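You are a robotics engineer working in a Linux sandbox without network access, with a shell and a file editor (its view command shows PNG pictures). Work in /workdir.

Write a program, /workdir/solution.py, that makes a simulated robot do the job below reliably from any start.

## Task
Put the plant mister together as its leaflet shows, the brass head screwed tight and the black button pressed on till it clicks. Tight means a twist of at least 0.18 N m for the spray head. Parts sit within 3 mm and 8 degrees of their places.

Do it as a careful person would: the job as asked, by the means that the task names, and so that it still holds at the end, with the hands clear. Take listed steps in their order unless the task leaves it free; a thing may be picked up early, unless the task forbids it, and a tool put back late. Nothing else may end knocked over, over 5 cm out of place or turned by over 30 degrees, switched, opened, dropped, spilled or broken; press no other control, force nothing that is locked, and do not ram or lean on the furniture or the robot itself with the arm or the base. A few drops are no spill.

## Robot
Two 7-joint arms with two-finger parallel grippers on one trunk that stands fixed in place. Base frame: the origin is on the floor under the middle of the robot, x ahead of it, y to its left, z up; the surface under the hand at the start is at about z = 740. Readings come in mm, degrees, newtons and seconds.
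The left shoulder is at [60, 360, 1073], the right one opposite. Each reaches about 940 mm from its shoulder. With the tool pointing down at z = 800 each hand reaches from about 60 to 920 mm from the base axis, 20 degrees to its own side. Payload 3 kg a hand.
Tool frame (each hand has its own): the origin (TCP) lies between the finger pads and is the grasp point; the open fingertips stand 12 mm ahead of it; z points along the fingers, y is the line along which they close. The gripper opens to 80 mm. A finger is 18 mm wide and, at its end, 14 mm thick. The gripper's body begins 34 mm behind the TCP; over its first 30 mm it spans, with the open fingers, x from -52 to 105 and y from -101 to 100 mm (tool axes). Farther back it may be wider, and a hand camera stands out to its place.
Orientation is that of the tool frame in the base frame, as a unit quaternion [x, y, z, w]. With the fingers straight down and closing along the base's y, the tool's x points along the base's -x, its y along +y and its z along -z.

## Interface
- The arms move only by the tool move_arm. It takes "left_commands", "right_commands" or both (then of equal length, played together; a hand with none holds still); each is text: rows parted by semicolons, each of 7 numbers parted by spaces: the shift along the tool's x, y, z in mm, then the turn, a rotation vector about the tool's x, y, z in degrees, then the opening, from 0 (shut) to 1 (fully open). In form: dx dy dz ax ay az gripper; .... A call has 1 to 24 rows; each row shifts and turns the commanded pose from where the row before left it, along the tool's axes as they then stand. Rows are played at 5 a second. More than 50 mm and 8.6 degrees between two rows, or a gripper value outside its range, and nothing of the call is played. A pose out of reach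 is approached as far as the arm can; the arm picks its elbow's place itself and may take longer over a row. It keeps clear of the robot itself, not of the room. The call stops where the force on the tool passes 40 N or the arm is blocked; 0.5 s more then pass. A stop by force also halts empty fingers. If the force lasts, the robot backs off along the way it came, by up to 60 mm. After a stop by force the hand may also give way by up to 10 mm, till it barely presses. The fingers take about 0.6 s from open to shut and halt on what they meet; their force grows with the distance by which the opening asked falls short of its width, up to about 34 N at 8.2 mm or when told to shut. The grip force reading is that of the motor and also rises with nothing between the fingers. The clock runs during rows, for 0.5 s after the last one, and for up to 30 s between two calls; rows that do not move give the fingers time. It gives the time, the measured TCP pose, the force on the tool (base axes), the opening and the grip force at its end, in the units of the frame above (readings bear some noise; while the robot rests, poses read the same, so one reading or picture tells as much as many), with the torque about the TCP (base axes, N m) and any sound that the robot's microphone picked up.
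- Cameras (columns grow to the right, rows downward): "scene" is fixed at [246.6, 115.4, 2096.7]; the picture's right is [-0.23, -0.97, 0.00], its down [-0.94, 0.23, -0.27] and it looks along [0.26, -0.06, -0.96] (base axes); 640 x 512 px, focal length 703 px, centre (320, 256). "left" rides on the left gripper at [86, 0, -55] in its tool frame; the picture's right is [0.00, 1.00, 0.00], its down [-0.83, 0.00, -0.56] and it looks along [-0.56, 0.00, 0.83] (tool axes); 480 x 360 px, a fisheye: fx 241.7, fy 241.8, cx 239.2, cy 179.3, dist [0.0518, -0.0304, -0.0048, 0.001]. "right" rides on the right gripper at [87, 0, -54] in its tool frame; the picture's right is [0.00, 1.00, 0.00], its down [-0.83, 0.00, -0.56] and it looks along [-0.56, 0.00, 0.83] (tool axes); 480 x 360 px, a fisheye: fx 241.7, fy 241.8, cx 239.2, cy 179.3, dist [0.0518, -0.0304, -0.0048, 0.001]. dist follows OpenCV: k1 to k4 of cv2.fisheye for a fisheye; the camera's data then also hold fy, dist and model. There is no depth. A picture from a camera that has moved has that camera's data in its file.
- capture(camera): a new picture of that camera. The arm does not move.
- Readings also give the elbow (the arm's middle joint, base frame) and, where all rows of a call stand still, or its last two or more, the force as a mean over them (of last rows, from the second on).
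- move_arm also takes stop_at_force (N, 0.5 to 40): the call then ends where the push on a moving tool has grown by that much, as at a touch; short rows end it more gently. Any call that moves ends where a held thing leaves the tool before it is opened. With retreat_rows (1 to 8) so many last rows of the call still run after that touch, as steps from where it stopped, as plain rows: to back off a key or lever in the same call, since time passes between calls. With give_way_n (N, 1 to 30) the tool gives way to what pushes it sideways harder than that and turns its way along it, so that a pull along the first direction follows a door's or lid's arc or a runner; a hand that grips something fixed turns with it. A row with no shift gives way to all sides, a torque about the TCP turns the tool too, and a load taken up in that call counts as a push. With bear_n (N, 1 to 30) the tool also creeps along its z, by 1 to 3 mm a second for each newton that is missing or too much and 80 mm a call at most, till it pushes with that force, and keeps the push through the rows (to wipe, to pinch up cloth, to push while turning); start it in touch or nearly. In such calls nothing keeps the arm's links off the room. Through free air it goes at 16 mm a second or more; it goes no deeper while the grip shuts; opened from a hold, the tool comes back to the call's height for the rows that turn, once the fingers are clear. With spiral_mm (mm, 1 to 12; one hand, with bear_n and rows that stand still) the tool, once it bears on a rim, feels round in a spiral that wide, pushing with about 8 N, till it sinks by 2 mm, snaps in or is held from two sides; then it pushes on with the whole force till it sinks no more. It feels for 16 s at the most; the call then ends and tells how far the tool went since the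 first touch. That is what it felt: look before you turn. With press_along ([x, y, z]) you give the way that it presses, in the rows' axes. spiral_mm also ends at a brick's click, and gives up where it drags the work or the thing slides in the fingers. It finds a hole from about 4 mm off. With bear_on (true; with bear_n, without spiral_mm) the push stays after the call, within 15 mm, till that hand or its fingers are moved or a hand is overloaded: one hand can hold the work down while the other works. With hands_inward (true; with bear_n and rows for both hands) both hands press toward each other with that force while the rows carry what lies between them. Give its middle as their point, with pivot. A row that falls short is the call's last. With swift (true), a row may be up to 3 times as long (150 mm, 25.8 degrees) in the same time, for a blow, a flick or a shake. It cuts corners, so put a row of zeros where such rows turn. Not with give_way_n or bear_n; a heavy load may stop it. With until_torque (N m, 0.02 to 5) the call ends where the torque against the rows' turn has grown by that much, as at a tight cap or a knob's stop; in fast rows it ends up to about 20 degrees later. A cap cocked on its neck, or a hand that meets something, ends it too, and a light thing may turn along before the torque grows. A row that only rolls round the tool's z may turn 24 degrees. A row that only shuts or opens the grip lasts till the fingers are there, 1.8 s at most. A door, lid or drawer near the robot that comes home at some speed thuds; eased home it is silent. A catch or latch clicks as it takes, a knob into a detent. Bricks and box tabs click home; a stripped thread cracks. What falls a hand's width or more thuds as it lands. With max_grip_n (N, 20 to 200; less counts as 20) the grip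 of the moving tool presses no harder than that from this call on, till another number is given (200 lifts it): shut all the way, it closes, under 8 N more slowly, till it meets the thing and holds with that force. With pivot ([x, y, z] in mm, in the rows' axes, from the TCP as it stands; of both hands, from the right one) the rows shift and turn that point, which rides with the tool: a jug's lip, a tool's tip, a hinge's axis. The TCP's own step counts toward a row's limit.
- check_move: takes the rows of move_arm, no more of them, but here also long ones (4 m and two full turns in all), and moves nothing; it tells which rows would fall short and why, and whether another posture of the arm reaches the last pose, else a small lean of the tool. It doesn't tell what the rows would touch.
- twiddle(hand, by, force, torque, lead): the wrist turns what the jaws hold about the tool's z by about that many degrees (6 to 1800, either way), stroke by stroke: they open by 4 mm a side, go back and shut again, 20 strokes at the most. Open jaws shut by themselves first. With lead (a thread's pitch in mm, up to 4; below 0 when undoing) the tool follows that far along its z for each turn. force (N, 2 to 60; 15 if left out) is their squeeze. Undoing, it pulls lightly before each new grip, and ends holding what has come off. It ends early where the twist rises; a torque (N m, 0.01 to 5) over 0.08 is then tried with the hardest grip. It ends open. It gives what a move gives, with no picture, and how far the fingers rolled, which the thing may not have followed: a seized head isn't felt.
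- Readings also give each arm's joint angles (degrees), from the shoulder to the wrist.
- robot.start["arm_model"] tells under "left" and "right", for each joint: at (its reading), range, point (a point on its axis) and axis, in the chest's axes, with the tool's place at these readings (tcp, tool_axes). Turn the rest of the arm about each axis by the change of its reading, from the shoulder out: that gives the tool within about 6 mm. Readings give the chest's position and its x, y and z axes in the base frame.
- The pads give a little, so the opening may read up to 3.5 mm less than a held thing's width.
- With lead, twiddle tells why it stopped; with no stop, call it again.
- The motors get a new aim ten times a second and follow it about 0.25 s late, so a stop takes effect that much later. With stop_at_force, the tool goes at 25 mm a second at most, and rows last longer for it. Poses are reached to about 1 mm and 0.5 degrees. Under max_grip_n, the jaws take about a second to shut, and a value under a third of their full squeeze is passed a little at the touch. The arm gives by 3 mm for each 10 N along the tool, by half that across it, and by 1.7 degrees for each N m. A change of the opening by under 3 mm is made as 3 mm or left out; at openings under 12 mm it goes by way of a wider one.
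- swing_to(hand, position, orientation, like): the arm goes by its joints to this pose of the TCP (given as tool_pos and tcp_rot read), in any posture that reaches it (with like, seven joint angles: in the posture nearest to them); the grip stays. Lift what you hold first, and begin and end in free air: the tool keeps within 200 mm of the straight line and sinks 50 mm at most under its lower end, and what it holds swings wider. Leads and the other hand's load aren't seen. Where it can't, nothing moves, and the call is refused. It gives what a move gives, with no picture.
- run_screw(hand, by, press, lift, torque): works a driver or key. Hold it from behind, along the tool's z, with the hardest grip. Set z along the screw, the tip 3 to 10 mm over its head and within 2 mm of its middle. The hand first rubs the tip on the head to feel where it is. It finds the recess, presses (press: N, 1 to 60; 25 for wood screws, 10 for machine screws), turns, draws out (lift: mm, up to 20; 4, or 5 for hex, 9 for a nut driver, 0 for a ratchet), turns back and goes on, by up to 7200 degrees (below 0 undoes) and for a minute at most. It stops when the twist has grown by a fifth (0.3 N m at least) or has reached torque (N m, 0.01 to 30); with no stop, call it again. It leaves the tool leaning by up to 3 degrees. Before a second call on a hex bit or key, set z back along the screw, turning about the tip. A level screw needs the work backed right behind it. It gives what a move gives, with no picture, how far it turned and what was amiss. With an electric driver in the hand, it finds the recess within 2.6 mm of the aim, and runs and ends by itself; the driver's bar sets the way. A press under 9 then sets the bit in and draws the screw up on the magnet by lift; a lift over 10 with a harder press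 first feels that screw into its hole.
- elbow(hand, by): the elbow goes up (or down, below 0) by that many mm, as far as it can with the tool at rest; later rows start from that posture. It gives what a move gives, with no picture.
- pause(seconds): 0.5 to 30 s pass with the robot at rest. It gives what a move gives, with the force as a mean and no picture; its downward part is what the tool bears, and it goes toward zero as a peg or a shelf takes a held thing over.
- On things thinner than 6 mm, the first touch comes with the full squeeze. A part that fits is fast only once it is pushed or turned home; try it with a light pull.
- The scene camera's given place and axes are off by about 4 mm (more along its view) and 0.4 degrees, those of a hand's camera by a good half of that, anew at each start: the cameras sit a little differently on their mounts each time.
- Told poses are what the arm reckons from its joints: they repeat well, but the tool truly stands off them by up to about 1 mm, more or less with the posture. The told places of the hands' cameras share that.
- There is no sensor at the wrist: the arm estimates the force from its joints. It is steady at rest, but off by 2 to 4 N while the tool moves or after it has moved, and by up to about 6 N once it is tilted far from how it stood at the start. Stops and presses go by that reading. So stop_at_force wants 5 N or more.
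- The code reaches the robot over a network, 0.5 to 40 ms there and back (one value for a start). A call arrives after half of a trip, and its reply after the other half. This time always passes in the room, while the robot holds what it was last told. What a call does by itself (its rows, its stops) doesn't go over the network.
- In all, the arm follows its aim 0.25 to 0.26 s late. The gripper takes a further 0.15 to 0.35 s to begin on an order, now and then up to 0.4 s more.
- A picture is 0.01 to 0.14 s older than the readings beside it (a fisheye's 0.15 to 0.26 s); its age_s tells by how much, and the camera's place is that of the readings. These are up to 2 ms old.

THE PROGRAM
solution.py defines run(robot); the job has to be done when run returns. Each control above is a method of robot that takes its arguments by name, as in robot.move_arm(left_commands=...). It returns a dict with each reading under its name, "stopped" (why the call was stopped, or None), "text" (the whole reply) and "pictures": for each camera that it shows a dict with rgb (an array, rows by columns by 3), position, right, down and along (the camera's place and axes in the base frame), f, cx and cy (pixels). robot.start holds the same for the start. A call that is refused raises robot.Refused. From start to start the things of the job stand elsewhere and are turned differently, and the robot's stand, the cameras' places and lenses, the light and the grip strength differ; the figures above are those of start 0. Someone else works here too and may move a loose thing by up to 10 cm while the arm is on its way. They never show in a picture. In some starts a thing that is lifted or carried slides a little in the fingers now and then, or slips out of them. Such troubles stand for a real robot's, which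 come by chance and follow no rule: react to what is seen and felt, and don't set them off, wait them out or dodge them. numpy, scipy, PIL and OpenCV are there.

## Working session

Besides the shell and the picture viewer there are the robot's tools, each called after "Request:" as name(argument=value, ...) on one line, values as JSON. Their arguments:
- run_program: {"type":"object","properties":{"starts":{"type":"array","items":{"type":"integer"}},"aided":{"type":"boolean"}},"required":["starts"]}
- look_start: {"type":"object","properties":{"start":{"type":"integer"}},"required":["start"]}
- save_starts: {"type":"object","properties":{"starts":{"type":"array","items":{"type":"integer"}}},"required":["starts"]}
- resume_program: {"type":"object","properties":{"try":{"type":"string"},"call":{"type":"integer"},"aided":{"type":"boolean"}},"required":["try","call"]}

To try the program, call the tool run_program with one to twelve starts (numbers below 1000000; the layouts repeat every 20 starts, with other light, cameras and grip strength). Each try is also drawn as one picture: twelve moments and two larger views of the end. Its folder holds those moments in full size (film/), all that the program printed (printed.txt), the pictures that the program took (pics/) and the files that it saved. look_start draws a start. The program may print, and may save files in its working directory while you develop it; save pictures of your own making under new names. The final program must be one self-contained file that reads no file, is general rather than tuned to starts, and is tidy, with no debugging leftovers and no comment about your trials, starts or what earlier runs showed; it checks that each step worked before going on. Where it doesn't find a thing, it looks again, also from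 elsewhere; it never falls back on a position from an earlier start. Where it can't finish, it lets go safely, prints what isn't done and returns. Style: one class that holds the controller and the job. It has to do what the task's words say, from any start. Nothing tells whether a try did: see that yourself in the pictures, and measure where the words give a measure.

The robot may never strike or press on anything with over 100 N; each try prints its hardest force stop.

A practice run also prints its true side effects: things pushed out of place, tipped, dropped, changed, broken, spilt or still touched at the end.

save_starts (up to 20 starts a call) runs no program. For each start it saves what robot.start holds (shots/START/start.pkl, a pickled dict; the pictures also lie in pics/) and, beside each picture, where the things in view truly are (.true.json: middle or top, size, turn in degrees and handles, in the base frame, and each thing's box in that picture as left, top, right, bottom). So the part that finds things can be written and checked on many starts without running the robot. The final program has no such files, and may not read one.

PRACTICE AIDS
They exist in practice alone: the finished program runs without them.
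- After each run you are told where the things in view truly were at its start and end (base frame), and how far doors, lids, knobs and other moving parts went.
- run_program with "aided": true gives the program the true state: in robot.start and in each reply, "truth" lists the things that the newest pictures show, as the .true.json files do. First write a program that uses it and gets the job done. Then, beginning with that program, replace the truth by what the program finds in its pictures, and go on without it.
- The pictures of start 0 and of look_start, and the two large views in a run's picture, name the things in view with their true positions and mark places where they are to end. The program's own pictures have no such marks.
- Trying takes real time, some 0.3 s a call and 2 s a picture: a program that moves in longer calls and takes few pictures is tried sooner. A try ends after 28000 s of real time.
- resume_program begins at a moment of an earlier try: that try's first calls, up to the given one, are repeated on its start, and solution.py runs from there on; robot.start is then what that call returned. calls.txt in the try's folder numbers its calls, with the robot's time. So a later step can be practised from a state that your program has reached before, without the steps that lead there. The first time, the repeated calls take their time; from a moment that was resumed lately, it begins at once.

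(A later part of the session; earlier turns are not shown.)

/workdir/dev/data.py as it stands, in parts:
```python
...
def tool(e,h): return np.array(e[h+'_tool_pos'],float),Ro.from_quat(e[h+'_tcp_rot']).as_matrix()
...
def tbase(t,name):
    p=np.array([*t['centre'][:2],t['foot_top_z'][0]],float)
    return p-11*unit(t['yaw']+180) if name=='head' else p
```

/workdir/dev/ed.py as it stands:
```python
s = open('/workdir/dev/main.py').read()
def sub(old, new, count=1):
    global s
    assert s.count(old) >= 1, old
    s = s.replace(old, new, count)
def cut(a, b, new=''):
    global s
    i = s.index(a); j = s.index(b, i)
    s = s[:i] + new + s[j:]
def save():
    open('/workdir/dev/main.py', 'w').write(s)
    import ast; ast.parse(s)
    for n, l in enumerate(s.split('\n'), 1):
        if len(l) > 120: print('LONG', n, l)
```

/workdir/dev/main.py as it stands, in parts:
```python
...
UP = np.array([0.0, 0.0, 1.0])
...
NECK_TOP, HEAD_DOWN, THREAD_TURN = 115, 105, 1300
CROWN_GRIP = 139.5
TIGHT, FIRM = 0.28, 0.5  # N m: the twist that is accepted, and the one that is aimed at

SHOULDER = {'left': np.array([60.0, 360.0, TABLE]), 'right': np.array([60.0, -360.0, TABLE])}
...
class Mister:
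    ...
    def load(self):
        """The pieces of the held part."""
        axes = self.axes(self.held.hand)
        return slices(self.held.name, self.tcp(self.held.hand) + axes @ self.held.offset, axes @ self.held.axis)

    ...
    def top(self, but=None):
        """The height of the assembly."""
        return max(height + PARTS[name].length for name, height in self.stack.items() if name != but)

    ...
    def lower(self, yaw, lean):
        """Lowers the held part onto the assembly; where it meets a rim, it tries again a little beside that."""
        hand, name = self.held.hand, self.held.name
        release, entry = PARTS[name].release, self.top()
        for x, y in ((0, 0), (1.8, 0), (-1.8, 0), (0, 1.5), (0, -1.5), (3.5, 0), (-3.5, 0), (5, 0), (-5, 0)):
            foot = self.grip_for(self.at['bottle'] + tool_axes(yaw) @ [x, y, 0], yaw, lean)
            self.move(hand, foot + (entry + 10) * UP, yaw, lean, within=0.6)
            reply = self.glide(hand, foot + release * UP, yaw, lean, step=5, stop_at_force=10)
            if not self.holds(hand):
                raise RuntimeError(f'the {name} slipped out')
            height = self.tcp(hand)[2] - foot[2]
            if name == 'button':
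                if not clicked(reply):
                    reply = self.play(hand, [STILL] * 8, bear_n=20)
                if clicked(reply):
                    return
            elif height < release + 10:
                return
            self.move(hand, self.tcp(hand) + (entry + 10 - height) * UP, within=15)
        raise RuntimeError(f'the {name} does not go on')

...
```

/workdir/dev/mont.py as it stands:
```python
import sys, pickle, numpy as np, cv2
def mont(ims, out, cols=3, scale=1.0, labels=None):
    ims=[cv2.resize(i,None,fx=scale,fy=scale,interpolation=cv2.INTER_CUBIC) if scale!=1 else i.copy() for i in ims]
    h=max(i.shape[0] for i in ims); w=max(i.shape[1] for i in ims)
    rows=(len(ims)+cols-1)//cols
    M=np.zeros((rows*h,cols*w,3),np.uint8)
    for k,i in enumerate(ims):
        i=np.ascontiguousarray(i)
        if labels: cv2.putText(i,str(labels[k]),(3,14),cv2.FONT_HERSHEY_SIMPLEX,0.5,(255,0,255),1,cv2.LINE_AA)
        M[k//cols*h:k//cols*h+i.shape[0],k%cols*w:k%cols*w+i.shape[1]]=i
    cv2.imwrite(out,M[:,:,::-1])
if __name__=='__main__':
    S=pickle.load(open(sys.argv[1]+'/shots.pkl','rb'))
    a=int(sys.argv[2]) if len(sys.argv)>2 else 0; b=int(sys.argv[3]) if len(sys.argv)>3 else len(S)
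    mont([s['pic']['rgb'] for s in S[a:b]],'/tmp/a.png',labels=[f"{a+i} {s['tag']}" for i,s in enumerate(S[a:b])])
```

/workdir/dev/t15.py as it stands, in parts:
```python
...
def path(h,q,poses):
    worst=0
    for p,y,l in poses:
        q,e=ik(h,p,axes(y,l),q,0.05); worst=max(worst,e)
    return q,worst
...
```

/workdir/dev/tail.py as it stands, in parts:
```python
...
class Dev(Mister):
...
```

View /tmp/a.png

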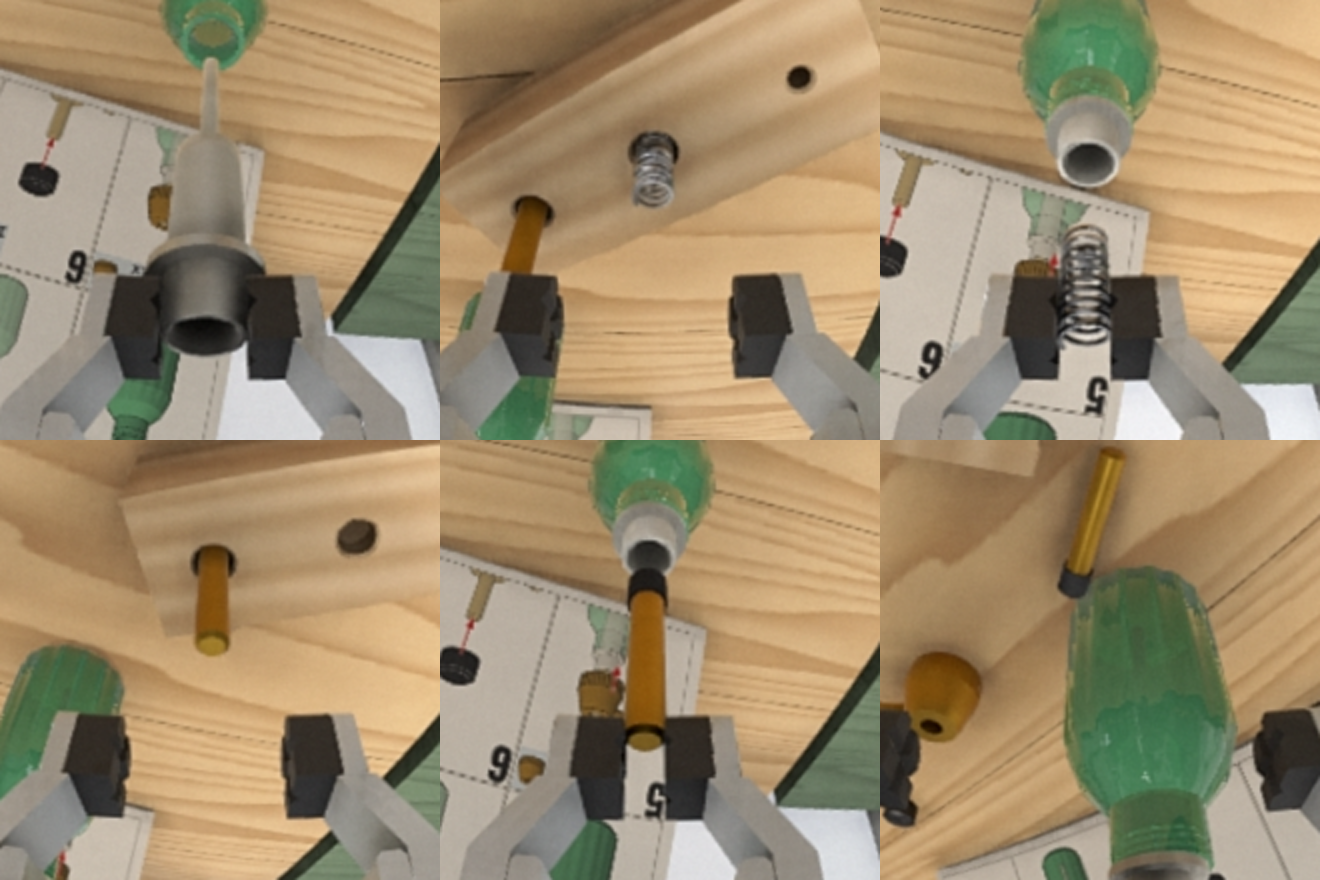

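```bash
cd /workdir/dev; cat data.py | head -40; python3 - <<'E'
import cv2,numpy as np,glob,re,os
ims=[]
for r in ('061_start115','061_start114','061_start117','061_start120'):
    calls=[l.split() for l in open(f'/workdir/runs/{r}/calls.txt')]
    fs=sorted(f for f in glob.glob(f'/workdir/runs/{r}/pics/*.png') if '000_' not in f)
    print(r,[os.path.basename(f)[:5] for f in fs[:20]])
E
```

```text
import pickle,glob,os,sys,numpy as np,cv2
from scipy.spatial.transform import Rotation as Ro
sys.path.insert(0,'/workdir/dev')
from mont import mont
np.set_printoptions(precision=2,suppress=True,linewidth=200)
def runs(pat='01[478]*'): return sorted(glob.glob('/workdir/runs/'+pat),key=lambda r:(int(r.split('start')[1]),r))
def load(r): return pickle.load(open(r+'/log.pkl','rb'))
def tool(e,h): return np.array(e[h+'_tool_pos'],float),Ro.from_quat(e[h+'_tcp_rot']).as_matrix()
def unit(a): return np.array([np.cos(np.radians(a)),np.sin(np.radians(a)),0])
def tbase(t,name):
    p=np.array([*t['centre'][:2],t['foot_top_z'][0]],float)
    return p-11*unit(t['yaw']+180) if name=='head' else p
061_start115 ['004_l', '008_l', '013_r', '016_r', '021_r', '024_r', '033_r', '042_r', '048_r', '052_r', '061_r', '073_r', '078_r', '081_r', '091_r', '147_l', '150_l', '155_r', '158_r', '163_r']
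061_start114 ['004_l', '008_l', '013_r', '016_r', '024_l', '027_l', '037_l', '046_l', '052_l', '056_l', '065_l', '076_l', '081_l', '084_l', '093_l', '101_l', '110_r', '113_r', '123_r', '131_r']
061_start117 ['004_l', '008_l', '014_r', '018_r', '025_l', '028_l', '037_l', '048_l', '055_l', '059_l', '069_l', '083_l', '088_l', '091_l', '100_l', '109_l', '116_r', '120_r', '128_r', '137_r']
061_start120 ['004_l', '008_l', '013_r', '016_r', '024_l', '027_l', '036_l', '046_l', '053_l', '057_l', '066_l', '077_l', '082_l', '085_l', '094_l', '102_l', '109_r', '112_r', '121_r', '130_r']
```

```bash
cd /workdir/runs; python3 - <<'E'
import cv2,numpy as np
n=['061_start115/pics/091_right','061_start114/pics/093_left','061_start117/pics/100_left','061_start120/pics/094_left']
ims=[cv2.imread(f'{k}.png') for k in n]
ims=[cv2.resize(i[130:320,185:295],(330,570),interpolation=cv2.INTER_CUBIC) for i in ims]
cv2.imwrite('/tmp/a.png',np.hstack(ims))
E
sed -n 76,112p 061_start115/calls.txt | awk '{printf "%s:%s ",$1,$2}'
```

```text
76:119.0 77:120.1 78:120.8 79:122.9 80:123.8 81:124.5 82:125.3 83:127.4 84:128.1 85:128.9 86:129.6 87:131.7 88:132.4 89:133.1 90:135.2 91:135.9 92:136.8 93:137.5 94:139.6 95:140.3 96:141.1 97:143.2 98:143.9 99:144.6 100:145.4 101:147.4 102:148.2 103:148.9 104:149.6 105:150.8 106:151.5 107:152.3 108:153.0 109:155.1 110:155.8 111:156.8 112:158.5 
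```

View /tmp/a.png

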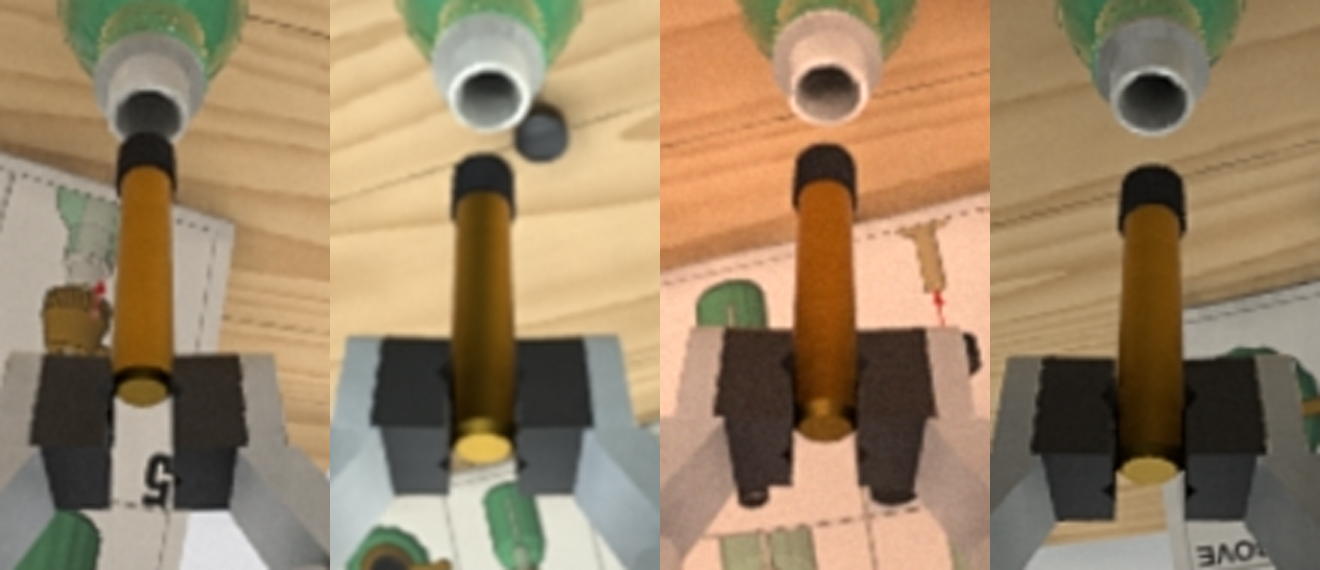

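```bash
cd /workdir; cd dev; cat tail.py; cat > t47.py <<'E'
from data import *
import main as M
for r in sorted(glob.glob('/workdir/runs/0*/log.pkl')):
    r=os.path.dirname(r)
    if int(os.path.basename(r)[:3])<14: continue
    try: L=load(r)
    except Exception: continue
    for i,e in enumerate(L):
        held=e.get('held')
        if e['kind']!='capture' or not held or 'aim' not in e['tag']: continue
        held=held if isinstance(held,dict) else vars(held)
        t=e['truth'].get(held['name'])
        if not t or held['hand'] not in e['pictures']: continue
        p,R=tool(e,held['hand']); b=p+R@held['offset']
        if abs(e[held['hand']+'_width']-held.get('width',e[held['hand']+'_width']))>5: continue
        d=tbase(t,held['name'])-b
        if abs(d[2])>2.6 or t['tilt']>4: print(os.path.basename(r),i,held['name'],(R.T@d).round(1),'tilt',t['tilt'],'lean',round(90+np.degrees(np.arctan2(R[2,2],R[2,0]))))
E
python3 t47.py | head -70
```

```text
import pickle, traceback, copy
NAMES = dict(bottle='mister bottle', barrel='pump barrel', spring='pump spring', plunger='pump plunger', head='spray head', button='thumb button', holder='pump parts holder')
np.set_printoptions(precision=1, suppress=True, linewidth=200)

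EMPTY_PEEK = False; AREAS = []; _dark = coil_light
def coil_light(view, mouth):
    AREAS.append(round(float(_dark(view, mouth)), 3)); return AREAS[-1]

_axis = button_axis; SOCKETS = []
def button_axis(views, middle, axis):
    for view in views:
        f = (view.eye - middle) @ axis / np.linalg.norm(view.eye - middle); end = middle + np.sign(f) * 7.5 * axis
        a, b = (np.median(sample(view.colour, project(view, end + r * circle(axis)))[..., 1]) for r in (2, 8.5)); SOCKETS.append(f'{f:.2f}:{a - b:.2f}')
    return _axis(views, middle, axis)

class Dev(Mister):
    def __init__(self, robot):
        self.log = []; self.truth = {}; self.lines = []
        super().__init__(robot)
        self.note(robot.start, 'start')
    def note(self, rep, kind):
        tr = {k: t for t in rep.get('truth') or [] for k, v in NAMES.items() if t['name'] == v}
        self.truth.update(tr)
        tag = '/'.join(f.name for f in traceback.extract_stack() if f.filename.endswith('solution.py') and f.name not in ('run', 'note', 'call', 'attempt', 'assemble', 'play', '<module>'))
        self.log.append(dict(n=len(self.log), kind=kind, tag=tag, truth=tr, stopped=rep.get('stopped'), heard=rep.get('heard'), text=rep.get('text'), pictures=rep.get('pictures'),
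                             state={k: copy.copy(v) for k, v in vars(self).items() if k not in ('robot', 'log', 'truth', 'lines', 'readings')},
                             held=self.held and dict(vars(self.held)), stack=dict(self.stack), at=dict(self.at), nozzle=self.nozzle, turned=self.turned,
                             **{k: v for k, v in self.readings.items() if k.startswith(('left_', 'right_', 'time'))}))
    def call(self, control, **a):
        rep = super().call(control, **a)
        self.note(rep, 'capture' if 'camera' in a else 'pause' if 'seconds' in a else 'swing' if 'like' in a else 'move')
        return rep
    def say(self, *a): self.lines.append(f'{len(self.log) - 1} ' + ' '.join(str(v) for v in a))
    def true(self, name):
        t = self.truth[name]; p = np.array([*t['centre'][:2], t['foot_top_z'][0]], float)
        return p - 11 * unit(t['yaw'] + 180) if name == 'head' else p
    def identify(self, views):
        m = super().identify(views)
        if self.truth: self.say('survey', str(m), {k: round(float(apart(v, self.true(k)))) for k, v in self.at.items() if k in self.truth}, 'nozzle', wrap(self.nozzle - self.truth['head']['yaw'] - 180))
        return m
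    def find(self, views, name, region):
        r = super().find(views, name, region)
        if self.truth and name in self.handled and name in self.at:
            t = self.truth[name]; c = np.array(t['centre']) - (11 * unit(t['yaw'] + 180) if name == 'head' and t['tilt'] < 90 else 0)
            self.say('find', name, len(views), r, 'tilt', round(tilt(self.up[name])), 'b', round(bearing(self.up[name])), 'true', t['tilt'], 'err', self.at[name] + PARTS[name].length / 2 * self.up[name] - c, 'at', c.round(), *SOCKETS); SOCKETS.clear()
        return r
    def choose_grip(self, hand, name):
        g = super().choose_grip(hand, name)
        if name in self.handled: self.say('grip', hand, name, 'yaw', round(g.yaw), 'lean', g.lean, 'upright', g.upright and round(g.upright), 'release', getattr(g, 'release', None), 'w', round(g.width), 'room', round(g.room))
        return g
    def pick(self, hand, name):
        super().pick(hand, name)
        if self.truth: self.say('pick', hand, name, 'w', self.width(hand), 'inhand err', self.held.offset - self.axes(hand).T @ (self.true(name) - self.tcp(hand)))
    def lower(self, yaw, lean):
        target = self.at['bottle']; n = len(self.log); name, hand = self.held.name, self.held.hand
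        if self.truth: self.say('aim', name, 'err', (tool_axes(yaw).T @ (target - self.true('bottle')))[:2], 'inhand err', self.held.offset - self.axes(hand).T @ (self.true(name) - self.tcp(hand)))
        super().lower(yaw, lean)
        self.say('lowered', name, 'calls', len(self.log) - n, 'stops', sum(bool(e['stopped']) for e in self.log[n:]))
    def sits(self, views, name):
        r = super().sits(views, name)
        if self.truth and name not in ('bottle', 'spring'):
            q = fit_part(views, name, raised(self.at['bottle'], self.stack.get(name, PARTS[name].seat)), (12, 12, 0), self.top(name) + 1 if name in RACKED else 0); base, score = q.base, q.score
            self.say('sits', name, r, round(score, 2), round(apart(base, self.at['bottle']), 1), 'true', self.true(name)[2] - TABLE, self.truth[name]['tilt'])
        return r
    def over_head(self, yaw):
        e = self.nozzle
        super().over_head(yaw)
        if self.truth: self.say('over', round(self.turned), 'lag', round(wrap(self.nozzle - e)), 'nozzle err', round(wrap(self.nozzle - self.truth['head']['yaw'] - 180)), 'xy', self.axes('right').T @ (self.at['bottle'] - self.true('bottle')), 'h', self.true('head')[2] - TABLE, 'rel', (self.truth['head']['yaw'] - self.truth['bottle']['yaw']) % 360)
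    def hold_bottle(self, heading):
        h = super().hold_bottle(heading); self.say('hold', round(heading), 'height', round(h, 1), 'w', self.width('left')); return h
    def twist(self):
        n = len(self.log); r = super().twist()
        if self.truth:
            rel = [(e['truth']['head']['yaw'] - e['truth']['bottle']['yaw']) % 360 for e in self.log[n:] if 'head' in e['truth'] and 'bottle' in e['truth']]
            self.say('twist', round(r, 2), 'calls', len(self.log) - n, 'head went', wrap(rel[0] - rel[-1]), 'grip', max(e['right_gripper_force'] for e in self.log[n:]), 'h', self.true('head')[2] - TABLE)
        return r
    def fit_on(self, name):
        super().fit_on(name)
        if name == 'barrel' and EMPTY_PEEK:
            hand = min(SHOULDER, key=lambda h: apart(self.tcp(h), self.at['bottle']))
            mouth = raised(self.at['bottle'], self.top()); yaw = bearing(mouth - SHOULDER[hand]) + 80 * INWARD[hand]
            self.travel(hand, raised(mouth - tool_axes(yaw) @ self.cameras[hand].mount, TRAVEL - TABLE), yaw)
            self.say('area empty', coil_light(self.look(hand), mouth))
    def check_spring(self, hand):
        AREAS.clear(); r = super().check_spring(hand); self.say('area spring', r, AREAS); return r
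    def verdict(self):
        if not self.truth: return
        b = self.true('bottle')
        self.say('END', {k: (round(apart(self.true(k), b), 1), self.true(k)[2] - TABLE, self.truth[k]['tilt']) for k in PARTS})

def run(robot):
    job = Dev(robot)
    try:
        job.run()
        job.verdict()
    finally:
        pickle.dump(job.log, open('log.pkl', 'wb'))
        open('dev.txt', 'w').write('\n'.join(job.lines) + '\n')
030_start6 140 spring [14.5  0.5  9.1] tilt 90 lean 0
031_start1 131 barrel [62.1 -0.4 16.6] tilt 84 lean 0
031_start5 97 barrel [61.1 -0.2 17.1] tilt 84 lean 0
031_start5 244 spring [14.4 -0.3  8.1] tilt 89 lean 0
031_start5 322 plunger [35.6 -0.5 10. ] tilt 91 lean 0
034_start49 119 plunger [-0.  -0.1 10.3] tilt 1 lean 0
034_start56 50 barrel [ 0.8 -1.7  3.7] tilt 1 lean 0
036_start63 76 barrel [60.6  0.5 13.7] tilt 90 lean 0
036_start63 172 spring [13.5 -0.   9.3] tilt 92 lean 0
036_start63 305 plunger [30.7  0.1  6.4] tilt 91 lean -1
036_start64 160 barrel [61.3 -0.6 14.1] tilt 85 lean 0
036_start64 231 spring [13.4  1.5  7.4] tilt 89 lean 0
036_start64 363 plunger [31.7 -0.9  9.2] tilt 91 lean -2
037_start69 102 plunger [1.1 0.4 5.8] tilt 0 lean 0
037_start72 168 barrel [61.4  1.3 28.4] tilt 80 lean 0
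038_start22 76 barrel [61.8  0.7 19.2] tilt 85 lean 0
038_start23 184 barrel [60.8  0.8 14.9] tilt 84 lean 0
038_start26 107 barrel [60.3  0.7 15.7] tilt 83 lean 0
038_start42 71 barrel [62.1 -0.7 27. ] tilt 80 lean 0
038_start42 85 barrel [55.7 -0.8 35.8] tilt 70 lean 10
038_start42 88 barrel [55.5 -1.2 35.8] tilt 70 lean 10
038_start42 93 barrel [63.5 -1.2 32.5] tilt 77 lean 0
039_start23 293 barrel [60.9 -0.1 16.3] tilt 84 lean 0
039_start26 242 barrel [61.2 -0.6 15.2] tilt 85 lean 0
039_start42 113 barrel [61.1 -0.6 19.3] tilt 85 lean 0
040_start82 136 plunger [30.9 -0.6  9.2] tilt 91 lean -1
040_start99 165 head [ 1.1 -0.7  3.3] tilt 4 lean 0
043_start1 96 spring [-10.2  -0.4   5.2] tilt 52 lean 0
043_start1 193 plunger [30.2  0.6  8.7] tilt 92 lean -1
043_start13 232 plunger [28.8 -0.5  9.8] tilt 90 lean -1
043_start18 211 plunger [31.4  0.2 11.7] tilt 87 lean -1
043_start4 219 plunger [32.2  0.1  9.4] tilt 91 lean -2
043_start8 128 spring [13.9  0.6  6.3] tilt 90 lean 0
044_start15 95 spring [15.7  0.2  9.9] tilt 88 lean 0
044_start18 302 spring [15.6 -0.7  8.2] tilt 89 lean 0
044_start18 374 plunger [31.3 -1.2  8.9] tilt 91 lean -1
048_start74 291 button [-0.2  0.3  3.6] tilt 1 lean 12
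048_start82 137 plunger [ 4.8 -0.5  1.6] tilt 11 lean 0
050_start106 29 barrel [-0.5  1.   6.8] tilt 1 lean 0
055_start10 166 head [ 3.   0.6 -1.2] tilt 14 lean -20
055_start13 148 plunger [29.9 -0.6  9. ] tilt 91 lean -2
060_start0 72 barrel [60.4  0.2 20. ] tilt 84 lean 0
060_start0 167 spring [14.8  0.3  7.9] tilt 90 lean 0
060_start12 99 barrel [56.3  1.2 14. ] tilt 90 lean 0
060_start12 168 spring [15.6  0.   8.3] tilt 91 lean 0
060_start12 265 plunger [31.3 -0.3  9.9] tilt 91 lean -1
060_start15 99 barrel [61.8  0.6 15.3] tilt 84 lean 0
060_start15 166 spring [15.6  0.3  6.6] tilt 90 lean 0
060_start15 237 plunger [32.1  0.6  9.2] tilt 91 lean -1
060_start8 73 barrel [60.5  0.1 13.8] tilt 90 lean 0
```

```bash
cd /workdir/dev; python3 - <<'E'
from ed import *
sub("""CROWN_GRIP = 139.5
""","""CROWN_GRIP = 139.5
SLIDE = 15  # how far a part can slide down in the fingers before it falls
""")
sub("""PARTS[name].release, self.top()
""","""PARTS[name].release, self.top() + SLIDE
""")
sub("foot + (entry + 10) * UP","foot + entry * UP")
sub("elif height < release + 10:","elif height < release + SLIDE:")
sub("(entry + 10 - height) * UP","(entry - height) * UP")
save()
E
cat > slid.py <<'E'

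_pick = Dev.pick
def _slid(self, hand, name):
    _pick(self, hand, name)
    self.held.offset = self.held.offset + self.held.axis * {'button': 8, 'spring': 8}.get(name, 12)
Dev.pick = _slid
E
cat main.py tail.py slid.py > ../solution.py
```

```text
(no output)
```

Request:
run_program(starts=[15,2,9,18], aided=true)

```text
start 15: the program ran to its end; ended at 383 s after 288 calls; force stops 0; side effects: none; picture: runs/062_start15/film.png
truly, at the start (base frame, mm): mister bottle middle [689.0, -19.0, 797.0], turned -167.0 degrees; pump barrel middle [524.0, 114.0, 807.0], turned -61.0 degrees; pump spring middle [546.0, 70.0, 788.0], turned -61.0 degrees; pump plunger middle [570.0, 26.0, 793.0], turned -61.0 degrees; spray head middle [638.0, -122.0, 756.0], turned 43.0 degrees; thumb button middle [689.0, -265.0, 748.0], turned 136.0 degrees; corner post middle [487.0, -510.0, 819.0], turned 0.0 degrees; clear pane middle [637.0, -519.0, 803.0], turned 0.0 degrees; corner post middle [487.0, -560.0, 819.0], turned -90.0 degrees; clear pane middle [637.0, -563.0, 803.0], turned 0.0 degrees; pump parts holder middle [546.0, 70.0, 761.0], turned -61.0 degrees; corner post middle [487.0, -610.0, 819.0], turned -90.0 degrees; clear pane middle [637.0, -607.0, 803.0], turned 0.0 degrees; post holder middle [487.0, -585.0, 753.0], turned -90.0 degrees; pane holder middle [637.0, -585.0, 753.0], turned -90.0 degrees; corner post middle [487.0, -660.0, 819.0], turned 180.0 degrees
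truly, at the end (base frame, mm): mister bottle middle [695.0, -8.0, 797.0], turned -49.0 degrees; pump plunger middle [695.0, -9.0, 881.0], turned 58.0 degrees; spray head middle [704.0, -15.0, 861.0], turned 146.0 degrees; thumb button middle [695.0, -9.0, 911.0], turned 146.0 degrees; corner post middle [487.0, -510.0, 819.0], turned 0.0 degrees; corner post middle [487.0, -560.0, 819.0], turned -90.0 degrees; corner post middle [487.0, -610.0, 819.0], turned -90.0 degrees; corner post middle [487.0, -660.0, 819.0], turned 180.0 degrees; post holder middle [487.0, -585.0, 753.0], turned -90.0 degrees; clear pane middle [637.0, -519.0, 803.0], turned 0.0 degrees; clear pane middle [637.0, -563.0, 803.0], turned 0.0 degrees; clear pane middle [637.0, -607.0, 803.0], turned 0.0 degrees; clear pane middle [637.0, -651.0, 803.0], turned 0.0 degrees; pane holder middle [637.0, -585.0, 753.0], turned -90.0 degrees
The mister is put together.

start 2: the program ran to its end; ended at 459 s after 334 calls; force stops 0; side effects: none; picture: runs/062_start2/film.png
truly, at the start (base frame, mm): mister bottle middle [626.0, -205.0, 797.0], turned -109.0 degrees; pump barrel middle [649.0, -22.0, 807.0], turned -86.0 degrees; pump spring middle [651.0, -71.0, 788.0], turned -86.0 degrees; pump plunger middle [654.0, -121.0, 793.0], turned -86.0 degrees; spray head middle [550.0, -299.0, 756.0], turned 178.0 degrees; thumb button middle [561.0, -68.0, 748.0], turned 161.0 degrees; corner post middle [487.0, -510.0, 819.0], turned 0.0 degrees; corner post middle [487.0, -560.0, 819.0], turned -90.0 degrees; pump parts holder middle [651.0, -71.0, 761.0], turned -86.0 degrees; corner post middle [487.0, -610.0, 819.0], turned -90.0 degrees; clear pane middle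 [637.0, -519.0, 803.0], turned 0.0 degrees; post holder middle [487.0, -585.0, 753.0], turned -90.0 degrees; corner post middle [487.0, -660.0, 819.0], turned -180.0 degrees; clear pane middle [637.0, -563.0, 803.0], turned 0.0 degrees; clear pane middle [637.0, -607.0, 803.0], turned 0.0 degrees; pane holder middle [637.0, -585.0, 753.0], turned -90.0 degrees
truly, at the end (base frame, mm): mister bottle middle [517.0, -167.0, 797.0], turned -159.0 degrees; pump plunger middle [517.0, -167.0, 881.0], turned -144.0 degrees; spray head middle [527.0, -173.0, 861.0], turned 150.0 degrees; thumb button middle [517.0, -167.0, 911.0], turned 121.0 degrees; corner post middle [487.0, -510.0, 819.0], turned 0.0 degrees; corner post middle [487.0, -560.0, 819.0], turned -90.0 degrees; corner post middle [487.0, -610.0, 819.0], turned -90.0 degrees; corner post middle [487.0, -660.0, 819.0], turned -180.0 degrees; post holder middle [487.0, -585.0, 753.0], turned -90.0 degrees; clear pane middle [637.0, -519.0, 803.0], turned 0.0 degrees; clear pane middle [637.0, -563.0, 803.0], turned 0.0 degrees; clear pane middle [637.0, -607.0, 803.0], turned 0.0 degrees; clear pane middle [637.0, -651.0, 803.0], turned 0.0 degrees; pane holder middle [637.0, -585.0, 753.0], turned -90.0 degrees
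The mister is put together.

start 9: the program ran to its end; ended at 413 s after 305 calls; force stops 0; side effects: none; picture: runs/062_start9/film.png
truly, at the start (base frame, mm): mister bottle middle [654.0, -205.0, 797.0], turned -36.0 degrees; pump barrel middle [507.0, 82.0, 807.0], turned -114.0 degrees; pump spring middle [486.0, 37.0, 788.0], turned -114.0 degrees; pump plunger middle [466.0, -8.0, 793.0], turned -114.0 degrees; spray head middle [594.0, -298.0, 756.0], turned -28.0 degrees; thumb button middle [614.0, 7.0, 748.0], turned -119.0 degrees; corner post middle [487.0, -460.0, 819.0], turned 0.0 degrees; corner post middle [487.0, -510.0, 819.0], turned -90.0 degrees; corner post middle [487.0, -560.0, 819.0], turned -90.0 degrees; clear pane middle [637.0, -469.0, 803.0], turned 0.0 degrees; clear pane middle [637.0, -513.0, 803.0], turned 0.0 degrees; corner post middle [487.0, -610.0, 819.0], turned -180.0 degrees; clear pane middle [637.0, -557.0, 803.0], turned 0.0 degrees; clear pane middle [637.0, -601.0, 803.0], turned 0.0 degrees; post holder middle [487.0, -535.0, 753.0], turned -90.0 degrees; pane holder middle [637.0, -535.0, 753.0], turned -90.0 degrees
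truly, at the end (base frame, mm): mister bottle middle [595.0, -130.0, 797.0], turned 112.0 degrees; pump plunger middle [595.0, -130.0, 881.0], turned 8.0 degrees; spray head middle [604.0, -137.0, 861.0], turned 142.0 degrees; thumb button middle [595.0, -130.0, 911.0], turned 132.0 degrees; corner post middle [487.0, -460.0, 819.0], turned 0.0 degrees; corner post middle [487.0, -510.0, 819.0], turned -90.0 degrees; corner post middle [487.0, -560.0, 819.0], turned -90.0 degrees; corner post middle [487.0, -610.0, 819.0], turned -180.0 degrees; post holder middle [487.0, -535.0, 753.0], turned -90.0 degrees; clear pane middle [637.0, -469.0, 803.0], turned 0.0 degrees; clear pane middle [637.0, -513.0, 803.0], turned 0.0 degrees; clear pane middle [637.0, -557.0, 803.0], turned 0.0 degrees; clear pane middle [637.0, -601.0, 803.0], turned 0.0 degrees; pane holder middle [637.0, -535.0, 753.0], turned -90.0 degrees
The mister is put together.

start 18: the program ran to its end; ended at 450 s after 333 calls; force stops 0; side effects: none; picture: runs/062_start18/film.png
truly, at the start (base frame, mm): mister bottle middle [699.0, 241.0, 797.0], turned -89.0 degrees; pump barrel middle [602.0, 214.0, 807.0], turned -87.0 degrees; pump spring middle [603.0, 165.0, 788.0], turned -87.0 degrees; pump plunger middle [605.0, 115.0, 793.0], turned -87.0 degrees; spray head middle [641.0, 47.0, 756.0], turned 1.0 degrees; thumb button middle [703.0, -295.0, 748.0], turned 118.0 degrees; pump parts holder middle [603.0, 165.0, 761.0], turned -87.0 degrees; corner post middle [537.0, -410.0, 819.0], turned 0.0 degrees
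truly, at the end (base frame, mm): mister bottle middle [494.0, -3.0, 797.0], turned 50.0 degrees; pump plunger middle [494.0, -3.0, 881.0], turned 64.0 degrees; spray head middle [504.0, -7.0, 861.0], turned 157.0 degrees; thumb button middle [494.0, -3.0, 911.0], turned 137.0 degrees; corner post middle [537.0, -460.0, 819.0], turned -90.0 degrees; corner post middle [537.0, -510.0, 819.0], turned -90.0 degrees; corner post middle [537.0, -410.0, 819.0], turned 0.0 degrees; corner post middle [537.0, -560.0, 819.0], turned -180.0 degrees; post holder middle [537.0, -485.0, 753.0], turned -90.0 degrees; clear pane middle [687.0, -463.0, 803.0], turned 0.0 degrees; clear pane middle [687.0, -507.0, 803.0], turned 0.0 degrees; clear pane middle [687.0, -419.0, 803.0], turned 0.0 degrees; clear pane middle [687.0, -551.0, 803.0], turned 0.0 degrees; pane holder middle [687.0, -485.0, 753.0], turned -90.0 degrees
The mister is put together.
```

```bash
cd /workdir; for s in 15 2 9 18; do grep "aim\|lowered\|twist\|END" runs/062_start$s/dev.txt | cut -c1-150; done; cd dev; python3 - <<'E'
from data import *
for s in (15,2,9,18):
    L=load(f'/workdir/runs/062_start{s}')
    print(s,[(e['held']['name'][:3],round(e[e['held']['hand']+'_force'][2])) for e in L if e['stopped'] and e['held']])
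E
```

```text
30 aim barrel err [ 0.5 -0.5] inhand err [ -0.5   1.2 -12.5]
34 lowered barrel calls 4 stops 1
54 aim spring err [ 0.9 -0.6] inhand err [ 0.4  0.9 -7.5]
56 lowered spring calls 2 stops 1
78 aim plunger err [0.9 0.1] inhand err [  1.4   0.4 -14.1]
81 lowered plunger calls 3 stops 1
102 aim head err [ 1.4 -0. ] inhand err [ -0.2   0.3 -12.6]
105 lowered head calls 3 stops 1
250 twist 0.59 calls 23 head went 7.0 grip 41.3 h 105.0
275 aim button err [ 1.5 -0.1] inhand err [ 0.2  1.1 -8.5]
278 lowered button calls 3 stops 1
288 END {'bottle': (np.float64(0.0), np.float64(0.0), 0), 'barrel': (np.float64(1.0), np.float64(10.0), 0), 'spring': (np.float64(0.0), np.float64(78.
71 aim barrel err [-0.2 -0.1] inhand err [ -0.4  -1.7 -11.8]
74 lowered barrel calls 3 stops 1
94 aim spring err [0.8 0.5] inhand err [ 0.4  0.2 -8.1]
96 lowered spring calls 2 stops 1
117 aim plunger err [1.2 0.5] inhand err [  1.    0.7 -12.4]
120 lowered plunger calls 3 stops 1
141 aim head err [ 2.4 -0.1] inhand err [  0.2   0.  -12.5]
144 lowered head calls 3 stops 1
302 twist 0.52 calls 23 head went 5.0 grip 37.0 h 105.0
323 aim button err [ 0.2 -1. ] inhand err [-1.2 -0.6 -7.9]
325 lowered button calls 2 stops 1
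334 END {'bottle': (np.float64(0.0), np.float64(0.0), 0), 'barrel': (np.float64(0.0), np.float64(10.0), 0), 'spring': (np.float64(1.0), np.float64(78.
48 aim barrel err [-0.8 -1.1] inhand err [  1.2  -1.8 -12.9]
52 lowered barrel calls 4 stops 1
72 aim spring err [ 0.3 -1.1] inhand err [-0.4 -0.1 -8. ]
74 lowered spring calls 2 stops 1
98 aim plunger err [ 0.4 -1.1] inhand err [  0.8  -0.  -11.9]
101 lowered plunger calls 3 stops 1
121 aim head err [ 0.3 -1.4] inhand err [ -0.3   0.  -12.3]
123 lowered head calls 2 stops 1
269 twist 0.56 calls 25 head went 8.0 grip 33.2 h 105.0
292 aim button err [ 0.8 -0. ] inhand err [ 0.8  0.2 -8. ]
295 lowered button calls 3 stops 1
305 END {'bottle': (np.float64(0.0), np.float64(0.0), 0), 'barrel': (np.float64(1.0), np.float64(10.0), 0), 'spring': (np.float64(1.0), np.float64(78.
51 aim barrel err [ 0.1 -1.1] inhand err [ -0.2   0.4 -12.6]
54 lowered barrel calls 3 stops 1
75 aim spring err [0.7 0.2] inhand err [-0.4  0.8 -7.8]
78 lowered spring calls 3 stops 1
99 aim plunger err [0.7 0.6] inhand err [  0.8   0.1 -12.9]
101 lowered plunger calls 2 stops 1
121 aim head err [0.7 0.3] inhand err [  0.    0.1 -12.3]
124 lowered head calls 3 stops 1
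275 twist 0.52 calls 25 head went 9.0 grip 40.5 h 105.0
321 aim button err [ 1. -0.] inhand err [ 0.2  0.1 -7.8]
324 lowered button calls 3 stops 1
333 END {'bottle': (np.float64(0.0), np.float64(0.0), 0), 'barrel': (np.float64(0.0), np.float64(10.0), 0), 'spring': (np.float64(1.0), np.float64(78.
15 [('bar', 0), ('spr', 1), ('plu', 1), ('hea', 2), ('but', 0)]
2 [('bot', 1), ('bar', 0), ('spr', 2), ('plu', 2), ('hea', 2), ('but', 1)]
9 [('bot', 0), ('bar', 0), ('spr', 0), ('plu', 3), ('hea', 1), ('but', -1)]
18 [('bot', 0), ('bar', 1), ('spr', 0), ('plu', 3), ('hea', 2), ('but', 3)]
```

```bash
cd /workdir; cp dev/main.py dev/main_063.py; cp dev/main.py solution.py
```

```text
(no output)
```

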